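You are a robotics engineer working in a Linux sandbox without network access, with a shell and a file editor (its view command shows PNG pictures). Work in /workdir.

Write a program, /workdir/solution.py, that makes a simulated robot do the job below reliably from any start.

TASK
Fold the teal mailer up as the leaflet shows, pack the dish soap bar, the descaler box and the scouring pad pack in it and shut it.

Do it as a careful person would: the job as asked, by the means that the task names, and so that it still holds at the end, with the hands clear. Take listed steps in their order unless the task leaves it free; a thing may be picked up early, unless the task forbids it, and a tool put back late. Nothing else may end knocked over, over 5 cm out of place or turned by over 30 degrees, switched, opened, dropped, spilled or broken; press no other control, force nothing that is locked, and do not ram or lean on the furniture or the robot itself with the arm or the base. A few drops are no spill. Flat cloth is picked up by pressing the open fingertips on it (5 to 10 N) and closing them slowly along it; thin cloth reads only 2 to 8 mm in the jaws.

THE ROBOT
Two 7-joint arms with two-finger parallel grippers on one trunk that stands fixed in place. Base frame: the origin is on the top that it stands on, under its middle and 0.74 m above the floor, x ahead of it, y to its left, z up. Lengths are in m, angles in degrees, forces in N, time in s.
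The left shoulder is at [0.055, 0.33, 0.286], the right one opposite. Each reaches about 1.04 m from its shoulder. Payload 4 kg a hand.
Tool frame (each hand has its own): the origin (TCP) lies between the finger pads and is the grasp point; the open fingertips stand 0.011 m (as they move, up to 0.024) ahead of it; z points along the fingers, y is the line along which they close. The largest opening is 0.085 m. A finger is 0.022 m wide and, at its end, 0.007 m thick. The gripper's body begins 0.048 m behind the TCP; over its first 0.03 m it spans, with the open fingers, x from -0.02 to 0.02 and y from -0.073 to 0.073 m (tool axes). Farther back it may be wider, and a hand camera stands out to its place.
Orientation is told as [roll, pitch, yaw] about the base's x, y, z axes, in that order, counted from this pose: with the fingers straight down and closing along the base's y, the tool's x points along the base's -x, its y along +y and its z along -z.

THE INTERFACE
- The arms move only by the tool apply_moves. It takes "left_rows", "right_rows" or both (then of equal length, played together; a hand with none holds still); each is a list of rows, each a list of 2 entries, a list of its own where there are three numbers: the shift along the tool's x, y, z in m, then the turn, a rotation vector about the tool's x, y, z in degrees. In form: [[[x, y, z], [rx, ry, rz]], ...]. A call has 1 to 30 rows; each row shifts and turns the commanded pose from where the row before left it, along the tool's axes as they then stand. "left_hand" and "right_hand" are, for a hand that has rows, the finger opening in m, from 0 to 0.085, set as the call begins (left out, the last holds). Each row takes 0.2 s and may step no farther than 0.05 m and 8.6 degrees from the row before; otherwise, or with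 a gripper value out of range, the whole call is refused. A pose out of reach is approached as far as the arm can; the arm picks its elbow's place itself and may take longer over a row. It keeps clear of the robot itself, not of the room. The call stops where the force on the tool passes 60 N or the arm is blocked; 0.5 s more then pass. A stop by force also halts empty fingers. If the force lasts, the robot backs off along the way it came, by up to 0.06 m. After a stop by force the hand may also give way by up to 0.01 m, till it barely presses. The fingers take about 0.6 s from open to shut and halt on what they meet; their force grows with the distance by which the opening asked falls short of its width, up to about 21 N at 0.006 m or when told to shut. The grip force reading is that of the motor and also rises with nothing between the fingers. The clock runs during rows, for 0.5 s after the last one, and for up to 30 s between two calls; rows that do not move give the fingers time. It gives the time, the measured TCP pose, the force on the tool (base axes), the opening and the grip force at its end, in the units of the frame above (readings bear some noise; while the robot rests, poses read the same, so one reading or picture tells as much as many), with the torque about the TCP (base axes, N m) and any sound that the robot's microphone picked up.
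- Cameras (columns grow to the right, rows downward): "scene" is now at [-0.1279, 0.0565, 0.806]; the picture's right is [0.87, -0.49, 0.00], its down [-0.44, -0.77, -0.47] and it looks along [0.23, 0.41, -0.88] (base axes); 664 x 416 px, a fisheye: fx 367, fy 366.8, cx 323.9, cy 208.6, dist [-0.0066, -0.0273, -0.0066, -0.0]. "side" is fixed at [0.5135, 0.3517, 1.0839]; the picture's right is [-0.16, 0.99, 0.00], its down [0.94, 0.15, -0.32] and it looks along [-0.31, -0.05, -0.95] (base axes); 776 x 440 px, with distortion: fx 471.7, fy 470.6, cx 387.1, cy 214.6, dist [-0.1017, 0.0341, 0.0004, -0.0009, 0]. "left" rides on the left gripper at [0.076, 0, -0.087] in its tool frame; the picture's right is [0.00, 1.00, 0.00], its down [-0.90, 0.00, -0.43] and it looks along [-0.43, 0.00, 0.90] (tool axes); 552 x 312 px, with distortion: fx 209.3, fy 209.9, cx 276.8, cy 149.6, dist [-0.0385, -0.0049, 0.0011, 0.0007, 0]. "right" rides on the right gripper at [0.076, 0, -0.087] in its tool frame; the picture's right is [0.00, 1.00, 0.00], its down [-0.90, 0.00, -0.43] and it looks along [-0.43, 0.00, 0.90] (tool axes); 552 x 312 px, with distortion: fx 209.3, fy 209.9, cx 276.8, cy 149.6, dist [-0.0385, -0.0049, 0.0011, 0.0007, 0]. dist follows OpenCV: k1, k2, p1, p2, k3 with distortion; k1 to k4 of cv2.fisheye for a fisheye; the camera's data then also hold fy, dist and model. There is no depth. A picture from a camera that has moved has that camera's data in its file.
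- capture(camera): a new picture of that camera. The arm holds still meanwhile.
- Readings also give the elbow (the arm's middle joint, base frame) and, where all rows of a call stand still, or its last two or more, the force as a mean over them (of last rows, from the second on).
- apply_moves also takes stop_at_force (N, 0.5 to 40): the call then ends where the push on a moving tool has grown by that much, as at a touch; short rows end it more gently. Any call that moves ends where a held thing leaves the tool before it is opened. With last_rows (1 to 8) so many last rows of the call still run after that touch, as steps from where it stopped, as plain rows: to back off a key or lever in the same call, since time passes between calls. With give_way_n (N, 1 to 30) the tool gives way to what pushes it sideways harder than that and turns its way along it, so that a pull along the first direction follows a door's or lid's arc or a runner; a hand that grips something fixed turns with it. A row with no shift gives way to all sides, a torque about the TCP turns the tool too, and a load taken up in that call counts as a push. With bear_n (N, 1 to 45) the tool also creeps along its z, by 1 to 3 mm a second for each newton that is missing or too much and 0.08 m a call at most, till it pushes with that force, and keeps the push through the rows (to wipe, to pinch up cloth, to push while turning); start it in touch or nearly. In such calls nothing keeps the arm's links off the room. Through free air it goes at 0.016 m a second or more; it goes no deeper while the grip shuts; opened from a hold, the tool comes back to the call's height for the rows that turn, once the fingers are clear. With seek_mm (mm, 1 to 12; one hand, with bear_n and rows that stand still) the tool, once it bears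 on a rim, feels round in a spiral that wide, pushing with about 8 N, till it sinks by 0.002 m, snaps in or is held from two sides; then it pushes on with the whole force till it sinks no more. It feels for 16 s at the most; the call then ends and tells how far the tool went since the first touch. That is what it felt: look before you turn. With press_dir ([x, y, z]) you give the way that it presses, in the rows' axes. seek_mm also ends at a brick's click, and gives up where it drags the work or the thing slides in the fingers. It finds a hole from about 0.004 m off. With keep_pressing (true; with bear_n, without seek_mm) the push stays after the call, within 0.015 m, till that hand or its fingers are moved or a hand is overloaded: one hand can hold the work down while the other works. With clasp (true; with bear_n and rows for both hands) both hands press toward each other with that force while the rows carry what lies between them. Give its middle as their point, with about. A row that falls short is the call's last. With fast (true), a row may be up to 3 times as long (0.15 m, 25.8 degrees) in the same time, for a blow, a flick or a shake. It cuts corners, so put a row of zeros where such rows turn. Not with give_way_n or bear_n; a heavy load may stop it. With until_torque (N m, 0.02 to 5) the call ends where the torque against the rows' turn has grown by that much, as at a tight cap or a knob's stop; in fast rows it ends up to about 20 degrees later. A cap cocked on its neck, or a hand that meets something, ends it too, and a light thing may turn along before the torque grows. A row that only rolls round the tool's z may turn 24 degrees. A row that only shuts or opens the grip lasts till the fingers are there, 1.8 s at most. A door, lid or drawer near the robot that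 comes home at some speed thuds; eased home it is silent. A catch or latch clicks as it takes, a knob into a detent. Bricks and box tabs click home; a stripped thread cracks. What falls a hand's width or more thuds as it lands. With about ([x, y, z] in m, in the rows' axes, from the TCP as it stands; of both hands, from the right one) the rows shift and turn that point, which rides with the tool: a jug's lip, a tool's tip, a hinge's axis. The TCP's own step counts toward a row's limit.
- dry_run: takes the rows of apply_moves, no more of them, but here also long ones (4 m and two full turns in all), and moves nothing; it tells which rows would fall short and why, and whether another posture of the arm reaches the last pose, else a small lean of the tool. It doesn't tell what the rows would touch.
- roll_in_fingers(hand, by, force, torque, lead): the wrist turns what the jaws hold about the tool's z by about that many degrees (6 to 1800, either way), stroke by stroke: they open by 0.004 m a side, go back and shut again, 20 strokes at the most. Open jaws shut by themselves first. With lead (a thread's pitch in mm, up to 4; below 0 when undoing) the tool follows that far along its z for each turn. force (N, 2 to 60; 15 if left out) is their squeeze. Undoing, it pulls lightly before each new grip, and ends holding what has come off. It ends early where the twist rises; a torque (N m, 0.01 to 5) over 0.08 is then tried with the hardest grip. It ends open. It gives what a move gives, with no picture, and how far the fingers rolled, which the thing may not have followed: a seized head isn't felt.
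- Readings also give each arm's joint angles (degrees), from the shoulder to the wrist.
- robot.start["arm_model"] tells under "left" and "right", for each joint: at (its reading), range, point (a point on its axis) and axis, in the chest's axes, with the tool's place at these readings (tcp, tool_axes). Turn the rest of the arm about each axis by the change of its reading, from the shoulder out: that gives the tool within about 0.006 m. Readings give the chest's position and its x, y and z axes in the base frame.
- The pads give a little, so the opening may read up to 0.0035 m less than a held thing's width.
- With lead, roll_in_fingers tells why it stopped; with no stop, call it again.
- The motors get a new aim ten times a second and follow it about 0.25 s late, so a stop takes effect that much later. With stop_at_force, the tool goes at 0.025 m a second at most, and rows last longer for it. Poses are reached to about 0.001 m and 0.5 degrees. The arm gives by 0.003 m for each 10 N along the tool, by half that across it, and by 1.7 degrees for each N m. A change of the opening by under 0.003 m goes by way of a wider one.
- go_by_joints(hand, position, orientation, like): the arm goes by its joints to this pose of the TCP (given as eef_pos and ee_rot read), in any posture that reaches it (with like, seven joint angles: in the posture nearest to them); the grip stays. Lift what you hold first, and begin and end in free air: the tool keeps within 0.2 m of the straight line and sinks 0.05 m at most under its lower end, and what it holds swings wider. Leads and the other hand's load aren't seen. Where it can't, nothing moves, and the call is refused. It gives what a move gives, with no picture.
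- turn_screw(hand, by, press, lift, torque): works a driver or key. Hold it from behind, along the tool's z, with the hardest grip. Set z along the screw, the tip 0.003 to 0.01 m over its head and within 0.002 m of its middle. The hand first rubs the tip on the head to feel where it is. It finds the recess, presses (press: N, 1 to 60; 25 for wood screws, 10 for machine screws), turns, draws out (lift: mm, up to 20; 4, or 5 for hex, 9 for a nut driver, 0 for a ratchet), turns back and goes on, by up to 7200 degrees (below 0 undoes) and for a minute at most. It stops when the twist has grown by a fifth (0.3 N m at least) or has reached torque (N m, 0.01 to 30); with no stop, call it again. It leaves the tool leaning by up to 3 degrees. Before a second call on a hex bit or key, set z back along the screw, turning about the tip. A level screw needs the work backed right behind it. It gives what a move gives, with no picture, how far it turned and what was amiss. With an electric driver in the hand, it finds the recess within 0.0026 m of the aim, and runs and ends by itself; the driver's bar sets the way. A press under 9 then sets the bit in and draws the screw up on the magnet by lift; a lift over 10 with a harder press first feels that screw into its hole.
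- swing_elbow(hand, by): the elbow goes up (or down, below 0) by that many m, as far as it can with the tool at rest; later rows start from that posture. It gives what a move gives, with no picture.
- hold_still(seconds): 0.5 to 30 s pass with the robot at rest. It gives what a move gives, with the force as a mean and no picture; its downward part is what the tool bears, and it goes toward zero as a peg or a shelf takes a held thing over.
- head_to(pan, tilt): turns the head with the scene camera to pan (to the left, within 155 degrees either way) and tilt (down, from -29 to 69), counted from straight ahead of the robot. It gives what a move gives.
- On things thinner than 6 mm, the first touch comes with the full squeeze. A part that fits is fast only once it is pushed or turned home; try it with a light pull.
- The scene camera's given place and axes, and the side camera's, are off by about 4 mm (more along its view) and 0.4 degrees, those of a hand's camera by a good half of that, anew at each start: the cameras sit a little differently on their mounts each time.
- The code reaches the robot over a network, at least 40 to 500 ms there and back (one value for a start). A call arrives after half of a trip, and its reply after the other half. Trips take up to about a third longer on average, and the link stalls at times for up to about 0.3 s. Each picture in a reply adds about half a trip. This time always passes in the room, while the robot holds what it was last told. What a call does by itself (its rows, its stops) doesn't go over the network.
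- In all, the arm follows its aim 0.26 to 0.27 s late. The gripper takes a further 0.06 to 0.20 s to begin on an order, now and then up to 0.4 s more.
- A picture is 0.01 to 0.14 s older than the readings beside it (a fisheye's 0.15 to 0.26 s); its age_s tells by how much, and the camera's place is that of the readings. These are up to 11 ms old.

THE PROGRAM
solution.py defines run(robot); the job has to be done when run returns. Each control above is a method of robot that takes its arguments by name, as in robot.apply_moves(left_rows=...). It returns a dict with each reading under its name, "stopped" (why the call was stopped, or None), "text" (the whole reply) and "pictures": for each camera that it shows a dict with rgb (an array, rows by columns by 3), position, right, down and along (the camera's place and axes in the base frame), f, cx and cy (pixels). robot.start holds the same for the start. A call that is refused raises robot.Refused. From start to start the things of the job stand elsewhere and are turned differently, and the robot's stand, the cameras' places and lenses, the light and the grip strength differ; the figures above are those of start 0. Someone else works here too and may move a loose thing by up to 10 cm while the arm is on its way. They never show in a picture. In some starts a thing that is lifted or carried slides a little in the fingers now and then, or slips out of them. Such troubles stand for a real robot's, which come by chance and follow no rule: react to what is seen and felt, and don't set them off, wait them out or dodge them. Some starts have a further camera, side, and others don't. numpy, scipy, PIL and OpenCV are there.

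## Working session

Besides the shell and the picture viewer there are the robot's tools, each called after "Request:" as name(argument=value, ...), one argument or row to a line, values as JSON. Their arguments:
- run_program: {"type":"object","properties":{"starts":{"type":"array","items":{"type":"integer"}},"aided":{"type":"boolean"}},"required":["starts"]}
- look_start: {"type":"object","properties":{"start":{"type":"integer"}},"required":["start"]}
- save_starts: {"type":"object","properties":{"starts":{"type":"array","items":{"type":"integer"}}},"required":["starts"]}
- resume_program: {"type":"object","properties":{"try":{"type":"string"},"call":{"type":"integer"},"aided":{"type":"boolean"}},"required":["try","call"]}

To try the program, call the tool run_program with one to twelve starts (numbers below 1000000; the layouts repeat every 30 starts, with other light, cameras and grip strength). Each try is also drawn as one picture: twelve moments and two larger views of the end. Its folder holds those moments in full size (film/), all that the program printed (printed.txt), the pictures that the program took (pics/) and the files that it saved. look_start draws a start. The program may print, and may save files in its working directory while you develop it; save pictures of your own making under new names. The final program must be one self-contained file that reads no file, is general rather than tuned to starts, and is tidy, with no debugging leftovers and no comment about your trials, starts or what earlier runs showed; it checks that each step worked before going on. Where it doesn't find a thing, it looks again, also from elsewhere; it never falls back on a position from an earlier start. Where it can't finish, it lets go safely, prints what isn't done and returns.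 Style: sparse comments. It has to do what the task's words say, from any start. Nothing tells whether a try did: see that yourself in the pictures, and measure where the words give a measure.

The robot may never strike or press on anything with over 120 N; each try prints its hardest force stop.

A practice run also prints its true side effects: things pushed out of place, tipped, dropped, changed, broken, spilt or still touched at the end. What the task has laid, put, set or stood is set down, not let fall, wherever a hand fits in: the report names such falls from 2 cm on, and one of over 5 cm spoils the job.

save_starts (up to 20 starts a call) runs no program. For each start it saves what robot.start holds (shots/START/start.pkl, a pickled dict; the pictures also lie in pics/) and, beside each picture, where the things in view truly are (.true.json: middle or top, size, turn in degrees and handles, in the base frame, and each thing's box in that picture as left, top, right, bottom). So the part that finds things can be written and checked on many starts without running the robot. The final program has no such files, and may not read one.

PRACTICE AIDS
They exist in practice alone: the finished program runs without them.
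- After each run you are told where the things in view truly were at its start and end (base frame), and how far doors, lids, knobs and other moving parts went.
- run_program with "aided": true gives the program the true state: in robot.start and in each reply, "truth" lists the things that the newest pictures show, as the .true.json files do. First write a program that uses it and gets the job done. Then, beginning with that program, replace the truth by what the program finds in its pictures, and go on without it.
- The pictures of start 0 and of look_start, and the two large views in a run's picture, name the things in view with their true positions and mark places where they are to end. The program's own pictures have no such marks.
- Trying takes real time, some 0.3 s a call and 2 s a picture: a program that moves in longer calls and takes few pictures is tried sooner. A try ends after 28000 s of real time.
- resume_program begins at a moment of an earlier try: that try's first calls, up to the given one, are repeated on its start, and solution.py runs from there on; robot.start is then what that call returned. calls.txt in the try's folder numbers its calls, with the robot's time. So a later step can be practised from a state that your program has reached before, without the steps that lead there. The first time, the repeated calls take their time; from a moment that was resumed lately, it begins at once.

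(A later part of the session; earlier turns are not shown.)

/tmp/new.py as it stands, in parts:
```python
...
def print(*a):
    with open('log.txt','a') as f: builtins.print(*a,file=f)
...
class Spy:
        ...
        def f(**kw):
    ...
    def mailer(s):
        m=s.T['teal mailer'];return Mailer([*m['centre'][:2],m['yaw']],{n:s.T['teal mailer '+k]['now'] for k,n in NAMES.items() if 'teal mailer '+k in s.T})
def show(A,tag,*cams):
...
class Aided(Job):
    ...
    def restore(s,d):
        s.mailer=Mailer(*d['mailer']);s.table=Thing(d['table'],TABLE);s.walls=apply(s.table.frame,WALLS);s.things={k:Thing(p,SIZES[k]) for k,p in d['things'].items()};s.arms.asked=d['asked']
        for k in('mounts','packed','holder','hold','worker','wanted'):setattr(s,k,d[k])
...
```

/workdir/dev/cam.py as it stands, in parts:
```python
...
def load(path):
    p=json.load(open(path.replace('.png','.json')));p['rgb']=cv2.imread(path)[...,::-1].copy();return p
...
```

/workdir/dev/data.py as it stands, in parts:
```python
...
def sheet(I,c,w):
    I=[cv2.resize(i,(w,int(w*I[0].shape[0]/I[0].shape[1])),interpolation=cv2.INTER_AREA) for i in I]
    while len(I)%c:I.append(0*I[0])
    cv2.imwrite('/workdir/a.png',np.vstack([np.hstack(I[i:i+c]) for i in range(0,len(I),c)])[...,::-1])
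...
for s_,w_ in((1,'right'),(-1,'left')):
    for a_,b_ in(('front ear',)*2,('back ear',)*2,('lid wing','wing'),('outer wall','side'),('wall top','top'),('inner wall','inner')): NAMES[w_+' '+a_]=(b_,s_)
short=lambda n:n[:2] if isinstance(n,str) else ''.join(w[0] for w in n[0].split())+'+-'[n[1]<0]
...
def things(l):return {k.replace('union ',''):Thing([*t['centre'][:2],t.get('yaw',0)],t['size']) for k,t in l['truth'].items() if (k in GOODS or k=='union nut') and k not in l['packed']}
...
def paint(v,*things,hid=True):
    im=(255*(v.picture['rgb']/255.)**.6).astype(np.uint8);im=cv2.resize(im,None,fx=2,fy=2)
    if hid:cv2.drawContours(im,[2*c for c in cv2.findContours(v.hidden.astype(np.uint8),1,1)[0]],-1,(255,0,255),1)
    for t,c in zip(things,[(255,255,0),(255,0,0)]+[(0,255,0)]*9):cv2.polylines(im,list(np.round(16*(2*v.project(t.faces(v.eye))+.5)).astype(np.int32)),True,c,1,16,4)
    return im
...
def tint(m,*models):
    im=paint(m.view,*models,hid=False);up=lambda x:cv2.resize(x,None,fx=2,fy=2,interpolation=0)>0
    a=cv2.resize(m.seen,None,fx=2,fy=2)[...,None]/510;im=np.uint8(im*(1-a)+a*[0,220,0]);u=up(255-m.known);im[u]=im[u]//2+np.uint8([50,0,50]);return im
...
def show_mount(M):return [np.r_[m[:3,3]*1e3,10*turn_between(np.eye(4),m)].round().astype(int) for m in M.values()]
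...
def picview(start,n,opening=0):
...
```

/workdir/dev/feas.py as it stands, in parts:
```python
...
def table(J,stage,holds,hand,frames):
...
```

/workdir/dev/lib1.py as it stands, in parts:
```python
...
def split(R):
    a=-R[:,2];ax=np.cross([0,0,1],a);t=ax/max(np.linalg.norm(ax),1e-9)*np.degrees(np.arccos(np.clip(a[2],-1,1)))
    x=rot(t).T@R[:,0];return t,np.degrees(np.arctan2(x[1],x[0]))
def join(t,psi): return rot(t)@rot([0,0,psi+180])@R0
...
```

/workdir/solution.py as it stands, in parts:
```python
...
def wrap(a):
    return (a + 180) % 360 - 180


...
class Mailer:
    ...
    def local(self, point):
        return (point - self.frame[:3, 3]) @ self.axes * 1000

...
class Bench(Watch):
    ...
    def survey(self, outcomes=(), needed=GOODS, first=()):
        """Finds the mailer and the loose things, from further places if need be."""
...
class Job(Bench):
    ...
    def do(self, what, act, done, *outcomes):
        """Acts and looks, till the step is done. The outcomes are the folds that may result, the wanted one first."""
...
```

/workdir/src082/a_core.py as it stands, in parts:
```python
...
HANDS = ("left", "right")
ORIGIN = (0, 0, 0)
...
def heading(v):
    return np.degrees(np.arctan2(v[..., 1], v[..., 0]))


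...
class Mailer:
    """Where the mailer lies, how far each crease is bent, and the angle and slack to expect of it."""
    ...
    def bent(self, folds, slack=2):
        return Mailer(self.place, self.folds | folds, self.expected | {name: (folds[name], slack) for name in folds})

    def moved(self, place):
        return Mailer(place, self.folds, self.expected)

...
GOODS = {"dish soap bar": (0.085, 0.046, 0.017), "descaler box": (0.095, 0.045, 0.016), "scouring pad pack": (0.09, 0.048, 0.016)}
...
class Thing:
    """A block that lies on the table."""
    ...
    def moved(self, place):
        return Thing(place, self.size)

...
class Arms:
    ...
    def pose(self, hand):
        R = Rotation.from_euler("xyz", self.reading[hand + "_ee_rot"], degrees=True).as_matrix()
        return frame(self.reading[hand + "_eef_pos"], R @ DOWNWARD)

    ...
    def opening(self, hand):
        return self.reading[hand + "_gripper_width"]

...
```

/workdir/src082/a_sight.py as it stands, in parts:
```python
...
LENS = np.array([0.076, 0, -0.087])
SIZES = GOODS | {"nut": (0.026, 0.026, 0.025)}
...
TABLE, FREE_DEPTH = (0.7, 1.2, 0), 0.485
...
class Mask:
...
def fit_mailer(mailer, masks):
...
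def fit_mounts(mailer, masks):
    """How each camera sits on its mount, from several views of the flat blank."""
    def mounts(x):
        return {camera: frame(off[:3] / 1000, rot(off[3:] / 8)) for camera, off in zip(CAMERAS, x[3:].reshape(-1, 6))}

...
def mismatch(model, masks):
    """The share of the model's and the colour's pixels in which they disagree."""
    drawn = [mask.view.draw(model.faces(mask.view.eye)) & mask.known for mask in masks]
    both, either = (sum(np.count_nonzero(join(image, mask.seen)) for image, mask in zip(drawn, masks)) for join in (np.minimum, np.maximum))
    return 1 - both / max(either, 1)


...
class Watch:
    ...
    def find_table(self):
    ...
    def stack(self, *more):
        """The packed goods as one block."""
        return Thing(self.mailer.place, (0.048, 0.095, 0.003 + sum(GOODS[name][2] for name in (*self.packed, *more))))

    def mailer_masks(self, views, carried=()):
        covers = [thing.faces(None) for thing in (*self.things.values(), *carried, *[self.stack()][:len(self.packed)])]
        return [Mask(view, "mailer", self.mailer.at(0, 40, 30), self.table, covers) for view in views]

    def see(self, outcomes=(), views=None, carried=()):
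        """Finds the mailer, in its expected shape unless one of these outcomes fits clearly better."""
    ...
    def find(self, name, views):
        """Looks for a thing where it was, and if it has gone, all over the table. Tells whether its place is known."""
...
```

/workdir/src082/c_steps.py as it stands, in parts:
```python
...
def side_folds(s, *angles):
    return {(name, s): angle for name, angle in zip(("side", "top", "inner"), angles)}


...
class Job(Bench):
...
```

```bash
cd /workdir/dev; export OMP_NUM_THREADS=1 OPENBLAS_NUM_THREADS=1; cat > t4.py <<'E'
from data import *
import base64,os
W=Job.__new__(Job);W.table=Thing((.035,0,0),TABLE);W.things={};W.packed=[];W.holder=None;W.mailer=Mailer(ORIGIN)
W.view=lambda c:picview(167,20);W.find_table();print(W.table.place)
V=[picview(167,n) for n in (24,25,26,38,47,59,65,70,80,81)]
W.see(views=V[:1]);M=W.mailer_masks(V);print([round(mismatch(W.mailer,[m]),2) for m in M]);mounts=fit_mounts(W.mailer,M);print(show_mount(mounts))
for n in SIZES:W.find(n,V)
print({k:t.place for k,t in W.things.items()})
W.things={'nut':W.things['nut']};W.packed=list(GOODS)
m=Mailer([.2,0,270.7]).bent({'front':90,'back':83.5},0).bent({'lid':-57,'tuck':70}|side_folds(-1,90,82,97)|side_folds(1,90,82,97))
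for s in(1,-1):m=m.bent({('front ear',s):88,('back ear',s):88,('wing',s):94})
W.mailer=m
def pv(n):
    v=picview(167,n);v.pose=v.given@mounts[v.camera];return v
W.see(views=[pv(763),pv(764)]);m=W.mailer;print(m.place,{short(k):round(v) for k,v in m.folds.items()})
d=dict(mailer=(m.place,m.folds,m.expected),mounts=mounts,table=W.table.place,things={k:t.place for k,t in W.things.items()},packed=W.packed,holder=None,hold=None,worker='left',wanted=None,asked={'left':0,'right':0})
pickle.dump(d,open('s167.pkl','wb'))
I=[]
for ns in((763,764),(770,771),(793,795),(802,803,804)):
    V=[pv(n) for n in ns];W.see(views=V);print(W.mailer.place,{short(k):round(v) for k,v in W.mailer.folds.items() if k in('lid','tuck',('wing',1),('wing',-1))})
    I+=[paint(v,W.mailer,W.stack(),hid=False) for v in V[1:]]
sheet(I[:4],2,900)
E
python3 t4.py
```

```text
[ 0.08385311 -0.17542112 -0.07144948]
[0.22, 0.14, 0.04, 0.05, 0.09, 0.07, 0.08, 0.03, 0.07, 0.23]
[array([ -8,   5, -19,   4,   0,   5]), array([-1,  4, -2, -2,  4,  2]), array([-1,  1,  7, -1,  0,  1])]
{'dish soap bar': array([ 0.26853518,  0.18757415, 54.49276835]), 'descaler box': array([ 0.15123176,  0.19142183, 38.22312522]), 'scouring pad pack': array([ 0.12051069, -0.0297273 , 88.7986334 ]), 'nut': array([ 0.36155699,  0.07314998, 95.4663785 ])}Traceback (most recent call last):
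  File "/workdir/dev/t4.py", line 15, in <module>
    W.see(views=[pv(763),pv(764)]);m=W.mailer;print(m.place,{short(k):round(v) for k,v in m.folds.items()})
    ~~~~~^^^^^^^^^^^^^^^^^^^^^^^^^
  File "src", line 1020, in see
  File "src", line 795, in see
Trouble: the mailer is not in sight
```

View /workdir/a.png

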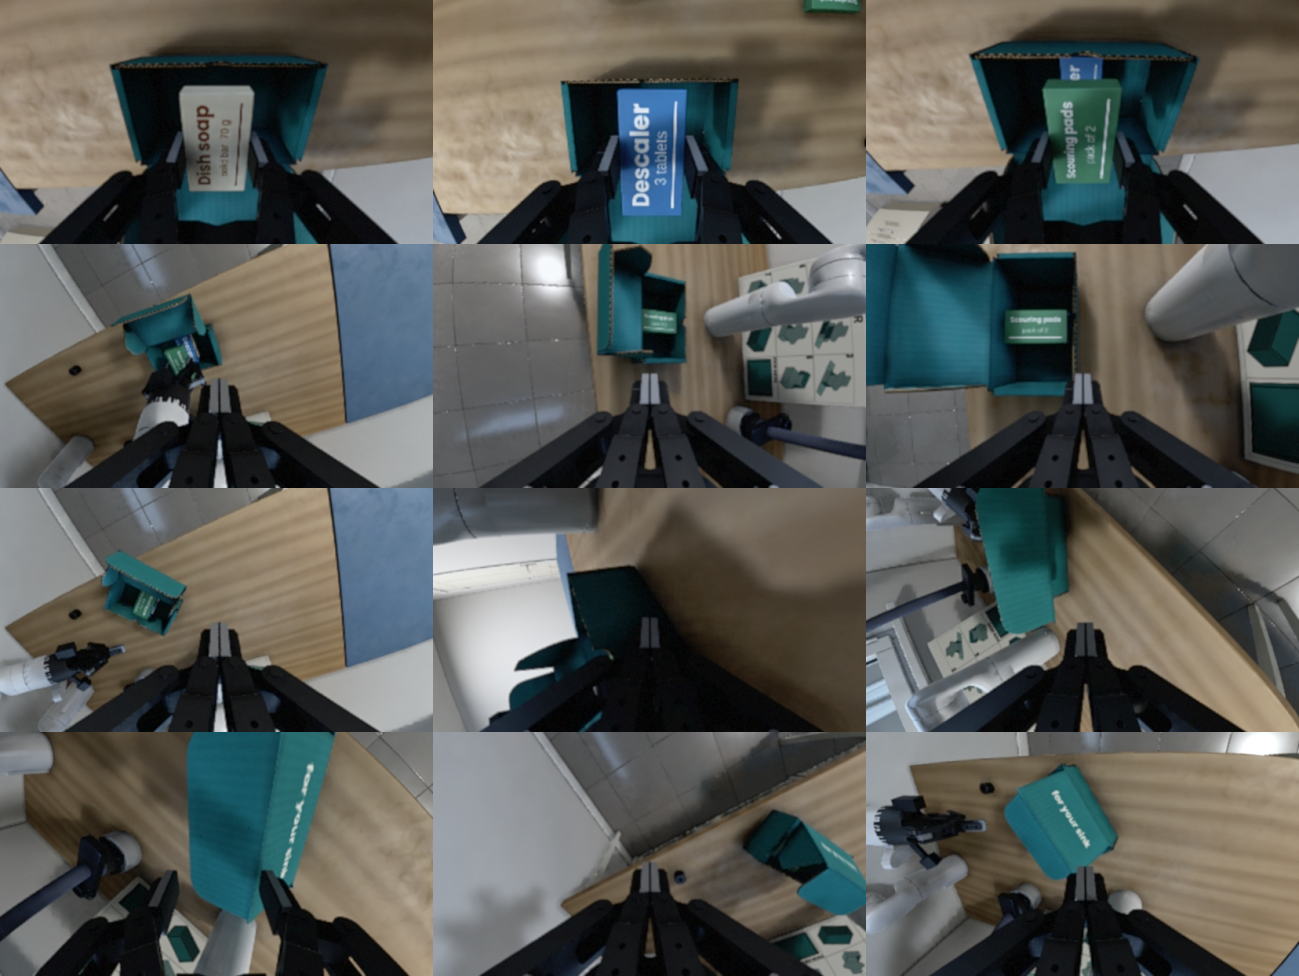

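```bash
cd /workdir/dev; export OMP_NUM_THREADS=1 OPENBLAS_NUM_THREADS=1; python3 - <<'E'
s=open('t4.py').read()
s=s.replace("mounts=fit_mounts(W.mailer,M)","mounts=fit_mounts(W.mailer,M[1:-1])").replace("W.see(views=[pv(763),pv(764)])","W.see(views=[pv(764),pv(771)])")
s=s.replace("((763,764),(770,771),(793,795),(802,803,804))","((764,771),(795,),(804,))").replace("V[1:]]","V]")
open('t4.py','w').write(s)
E
python3 t4.py
```

```text
[ 0.08385311 -0.17542112 -0.07144948]
[0.22, 0.14, 0.04, 0.05, 0.09, 0.07, 0.08, 0.03, 0.07, 0.23]
[array([0, 0, 0, 0, 0, 0]), array([-1,  4, -1, -2,  4,  2]), array([-1,  1,  7, -1,  0,  1])]
{'dish soap bar': array([ 0.26773619,  0.1808598 , 56.8848254 ]), 'descaler box': array([ 0.15023619,  0.17931664, 38.29133239]), 'scouring pad pack': array([ 0.1202558 , -0.03639057, 90.97216059]), 'nut': array([  0.36114295,   0.07022824, 144.57329422])}Traceback (most recent call last):
  File "/workdir/dev/t4.py", line 15, in <module>
    W.see(views=[pv(764),pv(771)]);m=W.mailer;print(m.place,{short(k):round(v) for k,v in m.folds.items()})
    ~~~~~^^^^^^^^^^^^^^^^^^^^^^^^^
  File "src", line 1020, in see
  File "src", line 795, in see
Trouble: the mailer is not in sight
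```

View /workdir/a.png

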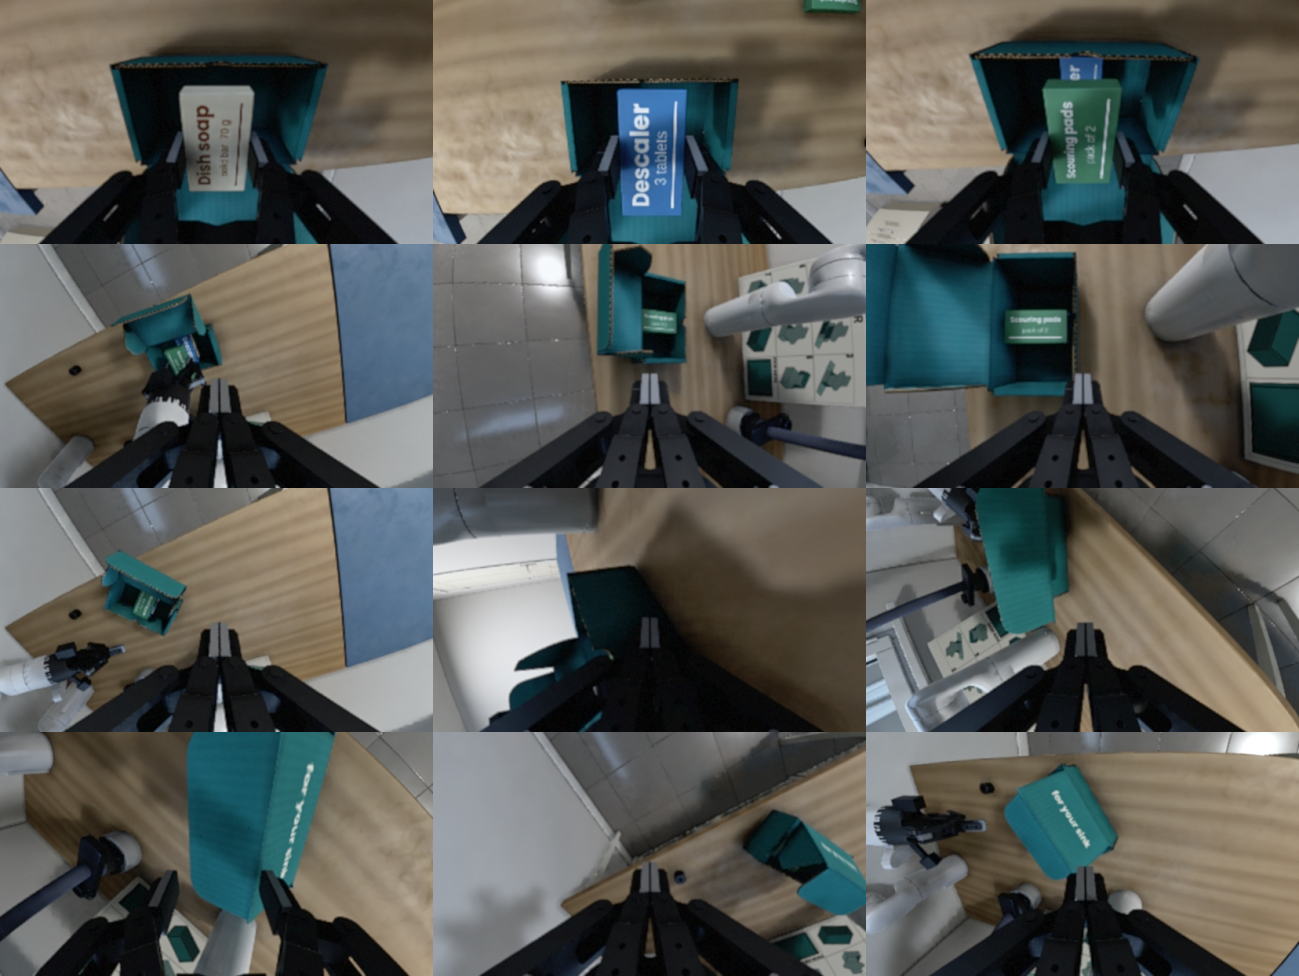

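```bash
cd /workdir/dev; export OMP_NUM_THREADS=1 OPENBLAS_NUM_THREADS=1; python3 - <<'E'
s=open('t4.py').read()
s=s.replace("W.see(views=[pv(764),pv(771)])","""v=pv(744);R=v.pose[:3,:3]@np.array([[0,1,0],[-.902,0,-.431],[-.431,0,.902]]);p=v.pose[:3,3]-R@LENS;print(p,heading(R[:,0]))
W.mailer=m.moved(np.array([*p[:2],heading(R[:,0])+90]))
V=[pv(764),pv(771)];M=W.mailer_masks(V);c,f=fit_mailer(W.mailer,M);print(f.place,mismatch(f,M));sheet([tint(k,f) for k in M],2,800)
W.see(views=[pv(764),pv(771)])""")
open('t4.py','w').write(s)
E
python3 t4.py 2>&1 | tail -n +5
```

```text
[ 0.28513409 -0.32231248  0.13725281] 175.16454481764322
[  0.28285523  -0.31948854 264.28908748] 0.032411179921773114
[  0.28285523  -0.31948854 264.28908748] {'ba': 84, 'fr': 90, 'li': -50, 'tu': 65, 'fe+': 88, 'be+': 88, 'w+': 97, 's+': 91, 't+': 82, 'i+': 97, 'fe-': 88, 'be-': 88, 'w-': 94, 's-': 89, 't-': 82, 'i-': 97}
[  0.28394946  -0.31967492 264.22235933] {'li': -49, 'tu': 66, 'w+': 99, 'w-': 94}
[  0.30530195  -0.19365113 215.95644484] {'li': -53, 'tu': 67, 'w+': 94, 'w-': 93}
[  0.30370303  -0.1952919  216.74428481] {'li': -55, 'tu': 67, 'w+': 94, 'w-': 94}
```

View /workdir/a.png

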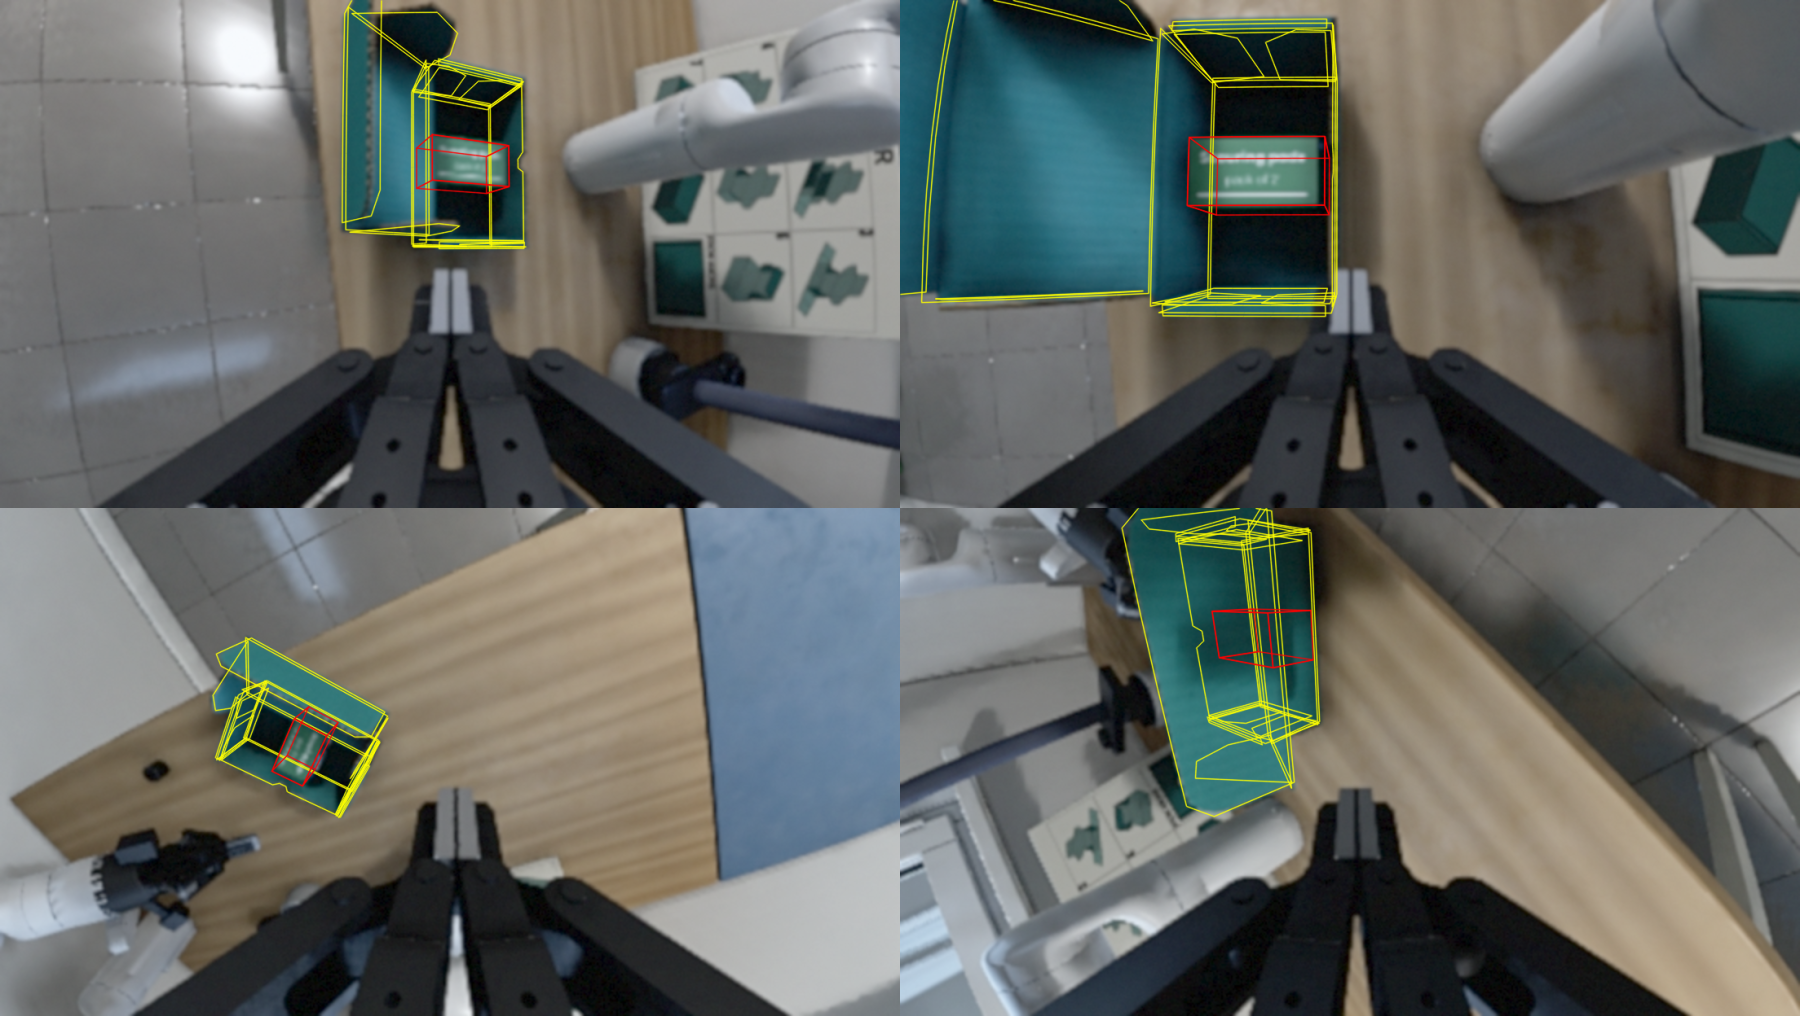

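```bash
cd /workdir/dev; cat > t5.py <<'E'
import pickle,base64,sys,os
d=pickle.load(open('s167.pkl','rb'))
head='''
def goods(J):
    T=J.robot.T;m=J.robot.mailer()
    print('   goods',*[(np.round(m.local(np.array(T[k]['centre'])),1).tolist(),round(wrap(2*(T[k].get('yaw',0)-m.place[2]-90))/2),'' if k in J.robot.fresh else 'old') for k in GOODS if k in T])
_note=Aided.note
def note(s,tag,*c):
    _note(s,tag,*c,'scene');goods(s)
Aided.note=note
_see=Aided.see
def see(s,*a,**k):
    _see(s,*a,**k);goods(s)
Aided.see=see
@guard
def run(J):
    import base64
    J.restore(pickle.loads(base64.b64decode(%r)));A=J.arms
'''%base64.b64encode(pickle.dumps(d))
open('e99.py','w').write(head+''.join('    '+l+'\n' for l in sys.stdin.read().split('\n'))+'    print("END")\n');os.system('./mk e99')
E
python3 t5.py <<'E'
J.survey()
n=[0]
def done(f):
    n[0]+=1;return f['lid']>85 or n[0]>1
J.do("shutting the lid", J.shut, done, *({"back": 86 + lid / 20, "lid": lid, "tuck": tuck} for lid, tuck in ((92, 87), (62, 106), (46, 62), (22, 74), (-55, 71))))
E
cd ..; python3 -m py_compile solution.py
```

```text
(no output)
```

Request:
resume_program(
  try="082_start167",
  call=726,
  aided=true,
)

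```text
start 167: the program ran to its end; ended at 1361 s after 70 calls; force stops 0; side effects: none; picture: runs/083_start167/film.png
truly, at the start (base frame, m): teal mailer middle [0.307, -0.368, 0.002], turned 79.0 degrees; dish soap bar middle [0.266, 0.182, 0.009], turned -126.0 degrees; teal mailer inside top [0.303, -0.367, 0.003], turned 79.0 degrees; descaler box middle [0.149, 0.18, 0.008], turned -142.0 degrees; scouring pad pack middle [0.121, -0.036, 0.008], turned -91.0 degrees; teal mailer left front ear middle [0.372, -0.495, 0.002], turned to -0.0 degrees (shut 90.0, open 0.0); teal mailer left inner wall middle [0.268, -0.573, 0.002], turned to 0.0 degrees (shut 90.0, open 0.0); teal mailer left wall top middle [0.276, -0.535, 0.002], turned to 0.0 degrees (shut 90.0, open 0.0); teal mailer left outer wall middle [0.283, -0.496, 0.002], turned to -0.0 degrees (shut 90.0, open 0.0); union nut middle [0.36, 0.07, 0.013], turned 92.0 degrees; teal mailer front wall middle [0.395, -0.384, 0.002], turned to -0.0 degrees (shut 90.0, open 0.0); teal mailer right inner wall middle [0.346, -0.163, 0.002], turned to 0.0 degrees (shut 90.0, open 0.0); teal mailer left back ear middle [0.2, -0.463, 0.002], turned to 0.0 degrees (shut 90.0, open 0.0); teal mailer right wall top middle [0.339, -0.201, 0.002], turned to 0.0 degrees (shut 90.0, open 0.0); teal mailer right front ear middle [0.415, -0.273, 0.002], turned to -0.0 degrees (shut 90.0, open 0.0); teal mailer right outer wall middle [0.332, -0.24, 0.002], turned to -0.0 degrees (shut 90.0, open 0.0)
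truly, at the end (base frame, m): teal mailer middle [0.333, -0.174, 0.002], turned -121.0 degrees; dish soap bar middle [0.337, -0.18, 0.012], turned 150.0 degrees; teal mailer inside top [0.336, -0.176, 0.003], turned -121.0 degrees; descaler box middle [0.334, -0.177, 0.028], turned 149.0 degrees; scouring pad pack middle [0.335, -0.175, 0.044], turned 149.0 degrees; teal mailer right wall top middle [0.286, -0.251, 0.075], turned to 84.3 degrees (shut 90.0, open 0.0); teal mailer lid middle [0.333, -0.174, 0.072], turned to 91.3 degrees (shut 90.0, open 0.0); teal mailer left wall top middle [0.38, -0.097, 0.075], turned to 83.7 degrees (shut 90.0, open 0.0); teal mailer right lid wing middle [0.293, -0.243, 0.046], turned to 94.0 degrees (shut 90.0, open 0.0); teal mailer right back ear middle [0.311, -0.266, 0.036], turned to 89.5 degrees (shut 90.0, open 0.0); teal mailer right inner wall middle [0.288, -0.248, 0.039], turned to 95.2 degrees (shut 90.0, open 0.0); teal mailer back wall middle [0.377, -0.201, 0.038], turned to 91.0 degrees (shut 90.0, open 0.0); teal mailer right outer wall middle [0.284, -0.254, 0.038], turned to 89.7 degrees (shut 90.0, open 0.0); union nut middle [0.36, 0.07, 0.013], turned 92.0 degrees; teal mailer right front ear middle [0.261, -0.236, 0.037], turned to 89.5 degrees (shut 90.0, open 0.0); teal mailer left outer wall middle [0.381, -0.094, 0.038], turned to 89.7 degrees (shut 90.0, open 0.0)
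truly, parts that move: teal mailer left front ear turns from 90 (shut) to 0 (open) degrees: -0 at the start, -31.8 to 156 on the way, 89.5 at the end; teal mailer left inner wall turns from 90 (shut) to 0 (open) degrees: 0 at the start, 0 to 123.2 on the way, 95.7 at the end; teal mailer left wall top turns from 90 (shut) to 0 (open) degrees: 0 at the start, 0 to 86.1 on the way, 83.7 at the end; teal mailer left outer wall turns from 90 (shut) to 0 (open) degrees: -0 at the start, -3 to 90.3 on the way, 89.7 at the end; teal mailer front wall turns from 90 (shut) to 0 (open) degrees: -0 at the start, -0 to 148.5 on the way, 89.3 at the end; teal mailer right inner wall turns from 90 (shut) to 0 (open) degrees: 0 at the start, 0 to 111.3 on the way, 95.2 at the end; teal mailer left back ear turns from 90 (shut) to 0 (open) degrees: 0 at the start, -20.3 to 146.9 on the way, 89.4 at the end; teal mailer right wall top turns from 90 (shut) to 0 (open) degrees: 0 at the start, 0 to 98.1 on the way, 84.3 at the end
```

```bash
cd /workdir; d=$(ls -d runs/* | tail -1); echo $d; cut -c1-200 $d/log.txt
```

```text
runs/083_start167
  see slr 0.08 e-1,1,0 #3 t1246 L-0.3,0.2,0.0 R-0.6,-0.4,0.7 M280,-321,-96 ba=86 li=-57 tu=69 w+=94 t+=84 fe-=90 be-=89 w-=93 s-=90 t-=84 i-=96
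   goods ([3.1, 8.4, 12.0], 1, '') ([2.5, 5.3, 28.0], 0, '') ([-0.5, 5.0, 44.0], 0, '')
== shutting the lid
carry left 11 [  0.331  -0.171 600.078]
  see slr 0.04 e-1,3,0 #10 t1256 L-0.1,-0.2,0.1 R-0.2,-0.0,0.0 M280,-321,-96 fr=90 fe+=90 be+=90 s+=90 i+=95
   goods ([3.1, 8.4, 12.0], 1, '') ([2.5, 5.3, 28.0], 0, '') ([-0.5, 5.0, 44.0], 0, '')
set_up r 331 -171 240 [1] 0.026 (array([ -6., -75.,  43.]), array([-0.73, -0.42]), -60) 34.8 s
  see slr 0.04 e-1,0,-0 #32 t1298 L0.3,0.1,0.0 R0.0,-0.0,-0.4 M329,-171,-120 
   goods ([3.6, 7.8, 12.0], 1, '') ([3.3, 4.2, 28.0], 0, '') ([-0.3, 4.5, 44.0], 0, '')
  see slr 0.03 e-0,1,-0 #41 t1310 L0.0,-0.3,0.4 R0.2,-0.2,0.0 M332,-173,-120 
   goods ([3.6, 7.8, 12.0], 1, '') ([2.8, 5.1, 28.0], 0, '') ([-0.3, 4.5, 44.0], 0, '')
led #46 t1326 L0.0,0.1,-0.0 R0.2,-0.1,2.9 M333,-173,-120 li=62 tu=110
   goods ([3.6, 7.8, 12.0], 1, '') ([3.3, 4.2, 28.0], 0, '') ([0.2, 3.6, 44.0], 0, '')
turned #48 t1330 L-0.3,-1.7,0.4 R0.2,1.5,3.8 M332,-173,-121 li=60
   goods ([3.1, 6.5, 12.0], 1, '') ([2.1, 2.4, 28.0], 0, '') ([-0.2, 2.2, 44.0], 0, '')
pressed 0.0704 #51 t1337 L-0.1,-2.2,-0.1 R2.3,5.1,11.6 M332,-173,-121 ba=91 li=92 tu=88
   goods ([3.4, 7.9, 12.0], 1, '') ([2.9, 2.9, 28.0], 0, '') ([-0.7, 3.1, 44.0], 0, '')
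 see slr 0.03 {ba=90 li=90 tu=87} e0,-1,-0 #70 t1360 L0.0,-0.1,-0.1 R-0.3,-0.0,-0.2 M333,-174,-121 
   goods ([3.1, 6.5, 12.0], 1, '') ([2.1, 2.4, 28.0], 0, '') ([-0.2, 2.2, 44.0], 0, '')
END
```

```bash
cd /workdir/dev; python3 t5.py <<'E'
show(A,'now','scene','left','right');goods(J);m=J.robot.mailer()
print({short(k):v for k,v in m.folds.items()},m.place)
for h in HANDS:print(h,np.round(np.linalg.inv(m.frame)@A.pose(h),4)[:3].T.tolist(),A.opening(h))
E
```

```text
(no output)
```

Request:
resume_program(
  try="082_start167",
  call=770,
  aided=true,
)

```text
start 167: the program ran to its end; ended at 1332 s after 3 calls; force stops 0; side effects: sink parcel front is still touched; sink parcel lid is still touched; sink parcel flap is still touched; picture: runs/084_start167/film.png
truly, at the start (base frame, m): teal mailer middle [0.307, -0.368, 0.002], turned 79.0 degrees; dish soap bar middle [0.266, 0.182, 0.009], turned -126.0 degrees; teal mailer inside top [0.303, -0.367, 0.003], turned 79.0 degrees; descaler box middle [0.149, 0.18, 0.008], turned -142.0 degrees; scouring pad pack middle [0.121, -0.036, 0.008], turned -91.0 degrees; teal mailer left front ear middle [0.372, -0.495, 0.002], turned to -0.0 degrees (shut 90.0, open 0.0); teal mailer left inner wall middle [0.268, -0.573, 0.002], turned to 0.0 degrees (shut 90.0, open 0.0); teal mailer left wall top middle [0.276, -0.535, 0.002], turned to 0.0 degrees (shut 90.0, open 0.0); teal mailer left outer wall middle [0.283, -0.496, 0.002], turned to -0.0 degrees (shut 90.0, open 0.0); union nut middle [0.36, 0.07, 0.013], turned 92.0 degrees; teal mailer front wall middle [0.395, -0.384, 0.002], turned to -0.0 degrees (shut 90.0, open 0.0); teal mailer right inner wall middle [0.346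, -0.163, 0.002], turned to 0.0 degrees (shut 90.0, open 0.0); teal mailer left back ear middle [0.2, -0.463, 0.002], turned to 0.0 degrees (shut 90.0, open 0.0); teal mailer right wall top middle [0.339, -0.201, 0.002], turned to 0.0 degrees (shut 90.0, open 0.0); teal mailer right front ear middle [0.415, -0.273, 0.002], turned to -0.0 degrees (shut 90.0, open 0.0); teal mailer right outer wall middle [0.332, -0.24, 0.002], turned to -0.0 degrees (shut 90.0, open 0.0)
truly, at the end (base frame, m): teal mailer middle [0.305, -0.197, 0.002], turned -145.0 degrees; dish soap bar middle [0.307, -0.205, 0.012], turned 126.0 degrees; teal mailer inside top [0.307, -0.2, 0.003], turned -145.0 degrees; scouring pad pack middle [0.307, -0.199, 0.044], turned 125.0 degrees; teal mailer front wall middle [0.275, -0.155, 0.038], turned to 90.5 degrees (shut 90.0, open 0.0); teal mailer lid middle [0.309, -0.203, 0.1], turned to 59.4 degrees (shut 90.0, open 0.0); teal mailer tuck flap middle [0.275, -0.154, 0.095], turned to 91.3 degrees (shut 90.0, open 0.0); teal mailer right lid wing middle [0.236, -0.239, 0.076], turned to 94.0 degrees (shut 90.0, open 0.0); teal mailer right wall top middle [0.232, -0.249, 0.075], turned to 84.3 degrees (shut 90.0, open 0.0); teal mailer left lid wing middle [0.367, -0.146, 0.076], turned to 93.2 degrees (shut 90.0, open 0.0); teal mailer left inner wall middle [0.376, -0.147, 0.039], turned to 95.6 degrees (shut 90.0, open 0.0); teal mailer right inner wall middle [0.235, -0.247, 0.039], turned to 95.1 degrees (shut 90.0, open 0.0); teal mailer back wall middle [0.335, -0.239, 0.038], turned to 91.1 degrees (shut 90.0, open 0.0); teal mailer left outer wall middle [0.381, -0.143, 0.038], turned to 89.7 degrees (shut 90.0, open 0.0); teal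 mailer left wall top middle [0.379, -0.145, 0.075], turned to 83.8 degrees (shut 90.0, open 0.0); teal mailer right outer wall middle [0.229, -0.251, 0.038], turned to 89.7 degrees (shut 90.0, open 0.0)
truly, parts that move: teal mailer left front ear turns from 90 (shut) to 0 (open) degrees: -0 at the start, -0 to -0 on the way, -0 at the end; teal mailer left inner wall turns from 90 (shut) to 0 (open) degrees: 0 at the start, 0 to 95.6 on the way, 95.6 at the end; teal mailer left wall top turns from 90 (shut) to 0 (open) degrees: 0 at the start, 0 to 83.9 on the way, 83.8 at the end; teal mailer left outer wall turns from 90 (shut) to 0 (open) degrees: -0 at the start, -0 to 89.7 on the way, 89.7 at the end; teal mailer front wall turns from 90 (shut) to 0 (open) degrees: -0 at the start, -0 to 90.5 on the way, 90.5 at the end; teal mailer right inner wall turns from 90 (shut) to 0 (open) degrees: 0 at the start, 0 to 95.1 on the way, 95.1 at the end; teal mailer left back ear turns from 90 (shut) to 0 (open) degrees: 0 at the start, 0 to 0 on the way, 0 at the end; teal mailer right wall top turns from 90 (shut) to 0 (open) degrees: 0 at the start, 0 to 84.3 on the way, 84.3 at the end
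```

```bash
cd /workdir; d=$(ls -d runs/* | tail -1); echo $d; cut -c1-300 $d/log.txt; ls $d/pics
```

```text
runs/084_start167
now #3 t1332 L-0.5,-3.1,-1.1 R2.5,3.2,5.3 M305,-197,-145 fr=90 ba=91 li=59 tu=91 w+=94 s+=90 t+=84 i+=95 w-=93 s-=90 t-=84 i-=96
   goods ([3.0, 7.7, 12.0], 1, '') ([3.1, 2.7, 28.0], 0, 'old') ([-0.5, 2.8, 44.0], 0, '')
{'ba': 91.1, 'fr': 90.5, 'li': 59.4, 'tu': 91.3, 'fe+': 0.0, 'be+': 0.0, 'w+': 94.0, 's+': 89.7, 't+': 84.3, 'i+': 95.1, 'fe-': 0.0, 'be-': 0.0, 'w-': 93.2, 's-': 89.7, 't-': 83.8, 'i-': 95.6} [   0.305   -0.197 -145.   ]
left [[0.518, -0.8554, 0.0017], [-0.4525, -0.2758, -0.848], [0.7259, 0.4385, -0.5299], [-0.0085, -0.0745, 0.0422]] 0.0
right [[-0.9998, -0.0209, 0.0017], [-0.0186, 0.8413, -0.5402], [0.0098, -0.5402, -0.8415], [0.0245, -0.0046, 0.1311]] 0.0603
END
836_scene.json
836_scene.png
837_left.json
837_left.png
838_right.json
838_right.png
```

Request:
resume_program(
  try="082_start167",
  call=769,
  aided=true,
)

```text
start 167: the program ran to its end; ended at 1329 s after 3 calls; force stops 0; side effects: sink parcel lid is still touched; sink parcel flap is still touched; picture: runs/085_start167/film.png
truly, at the start (base frame, m): teal mailer middle [0.307, -0.368, 0.002], turned 79.0 degrees; dish soap bar middle [0.266, 0.182, 0.009], turned -126.0 degrees; teal mailer inside top [0.303, -0.367, 0.003], turned 79.0 degrees; descaler box middle [0.149, 0.18, 0.008], turned -142.0 degrees; scouring pad pack middle [0.121, -0.036, 0.008], turned -91.0 degrees; teal mailer left front ear middle [0.372, -0.495, 0.002], turned to -0.0 degrees (shut 90.0, open 0.0); teal mailer left inner wall middle [0.268, -0.573, 0.002], turned to 0.0 degrees (shut 90.0, open 0.0); teal mailer left wall top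 middle [0.276, -0.535, 0.002], turned to 0.0 degrees (shut 90.0, open 0.0); teal mailer left outer wall middle [0.283, -0.496, 0.002], turned to -0.0 degrees (shut 90.0, open 0.0); union nut middle [0.36, 0.07, 0.013], turned 92.0 degrees; teal mailer front wall middle [0.395, -0.384, 0.002], turned to -0.0 degrees (shut 90.0, open 0.0); teal mailer right inner wall middle [0.346, -0.163, 0.002], turned to 0.0 degrees (shut 90.0, open 0.0); teal mailer left back ear middle [0.2, -0.463, 0.002], turned to 0.0 degrees (shut 90.0, open 0.0); teal mailer right wall top middle [0.339, -0.201, 0.002], turned to 0.0 degrees (shut 90.0, open 0.0); teal mailer right front ear middle [0.415, -0.273, 0.002], turned to -0.0 degrees (shut 90.0, open 0.0); teal mailer right outer wall middle [0.332, -0.24, 0.002], turned to -0.0 degrees (shut 90.0, open 0.0)
truly, at the end (base frame, m): teal mailer middle [0.306, -0.198, 0.002], turned -144.0 degrees; dish soap bar middle [0.308, -0.206, 0.012], turned 127.0 degrees; teal mailer inside top [0.308, -0.201, 0.003], turned -144.0 degrees; scouring pad pack middle [0.309, -0.201, 0.044], turned 127.0 degrees; teal mailer front wall middle [0.275, -0.156, 0.038], turned to 90.3 degrees (shut 90.0, open 0.0); teal mailer lid middle [0.313, -0.208, 0.101], turned to 61.9 degrees (shut 90.0, open 0.0); teal mailer tuck flap middle [0.284, -0.168, 0.094], turned to 110.8 degrees (shut 90.0, open 0.0); teal mailer right lid wing middle [0.241, -0.245, 0.077], turned to 94.0 degrees (shut 90.0, open 0.0); teal mailer right wall top middle [0.233, -0.251, 0.075], turned to 84.3 degrees (shut 90.0, open 0.0); teal mailer right inner wall middle [0.236, -0.249, 0.039], turned to 95.1 degrees (shut 90.0, open 0.0); teal mailer right outer wall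 middle [0.231, -0.253, 0.038], turned to 89.6 degrees (shut 90.0, open 0.0); teal mailer back wall middle [0.338, -0.242, 0.038], turned to 87.1 degrees (shut 90.0, open 0.0); teal mailer left inner wall middle [0.375, -0.147, 0.039], turned to 95.6 degrees (shut 90.0, open 0.0); teal mailer left lid wing middle [0.37, -0.15, 0.077], turned to 93.2 degrees (shut 90.0, open 0.0); teal mailer left outer wall middle [0.381, -0.143, 0.038], turned to 89.6 degrees (shut 90.0, open 0.0); teal mailer left wall top middle [0.379, -0.144, 0.075], turned to 83.8 degrees (shut 90.0, open 0.0)
truly, parts that move: teal mailer left front ear turns from 90 (shut) to 0 (open) degrees: -0 at the start, -0 to -0 on the way, -0 at the end; teal mailer left inner wall turns from 90 (shut) to 0 (open) degrees: 0 at the start, 0 to 95.6 on the way, 95.6 at the end; teal mailer left wall top turns from 90 (shut) to 0 (open) degrees: 0 at the start, 0 to 83.9 on the way, 83.8 at the end; teal mailer left outer wall turns from 90 (shut) to 0 (open) degrees: -0 at the start, -0 to 89.6 on the way, 89.6 at the end; teal mailer front wall turns from 90 (shut) to 0 (open) degrees: -0 at the start, -0 to 90.4 on the way, 90.3 at the end; teal mailer right inner wall turns from 90 (shut) to 0 (open) degrees: 0 at the start, 0 to 95.1 on the way, 95.1 at the end; teal mailer left back ear turns from 90 (shut) to 0 (open) degrees: 0 at the start, 0 to 0 on the way, 0 at the end; teal mailer right wall top turns from 90 (shut) to 0 (open) degrees: 0 at the start, 0 to 84.3 on the way, 84.3 at the end
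```

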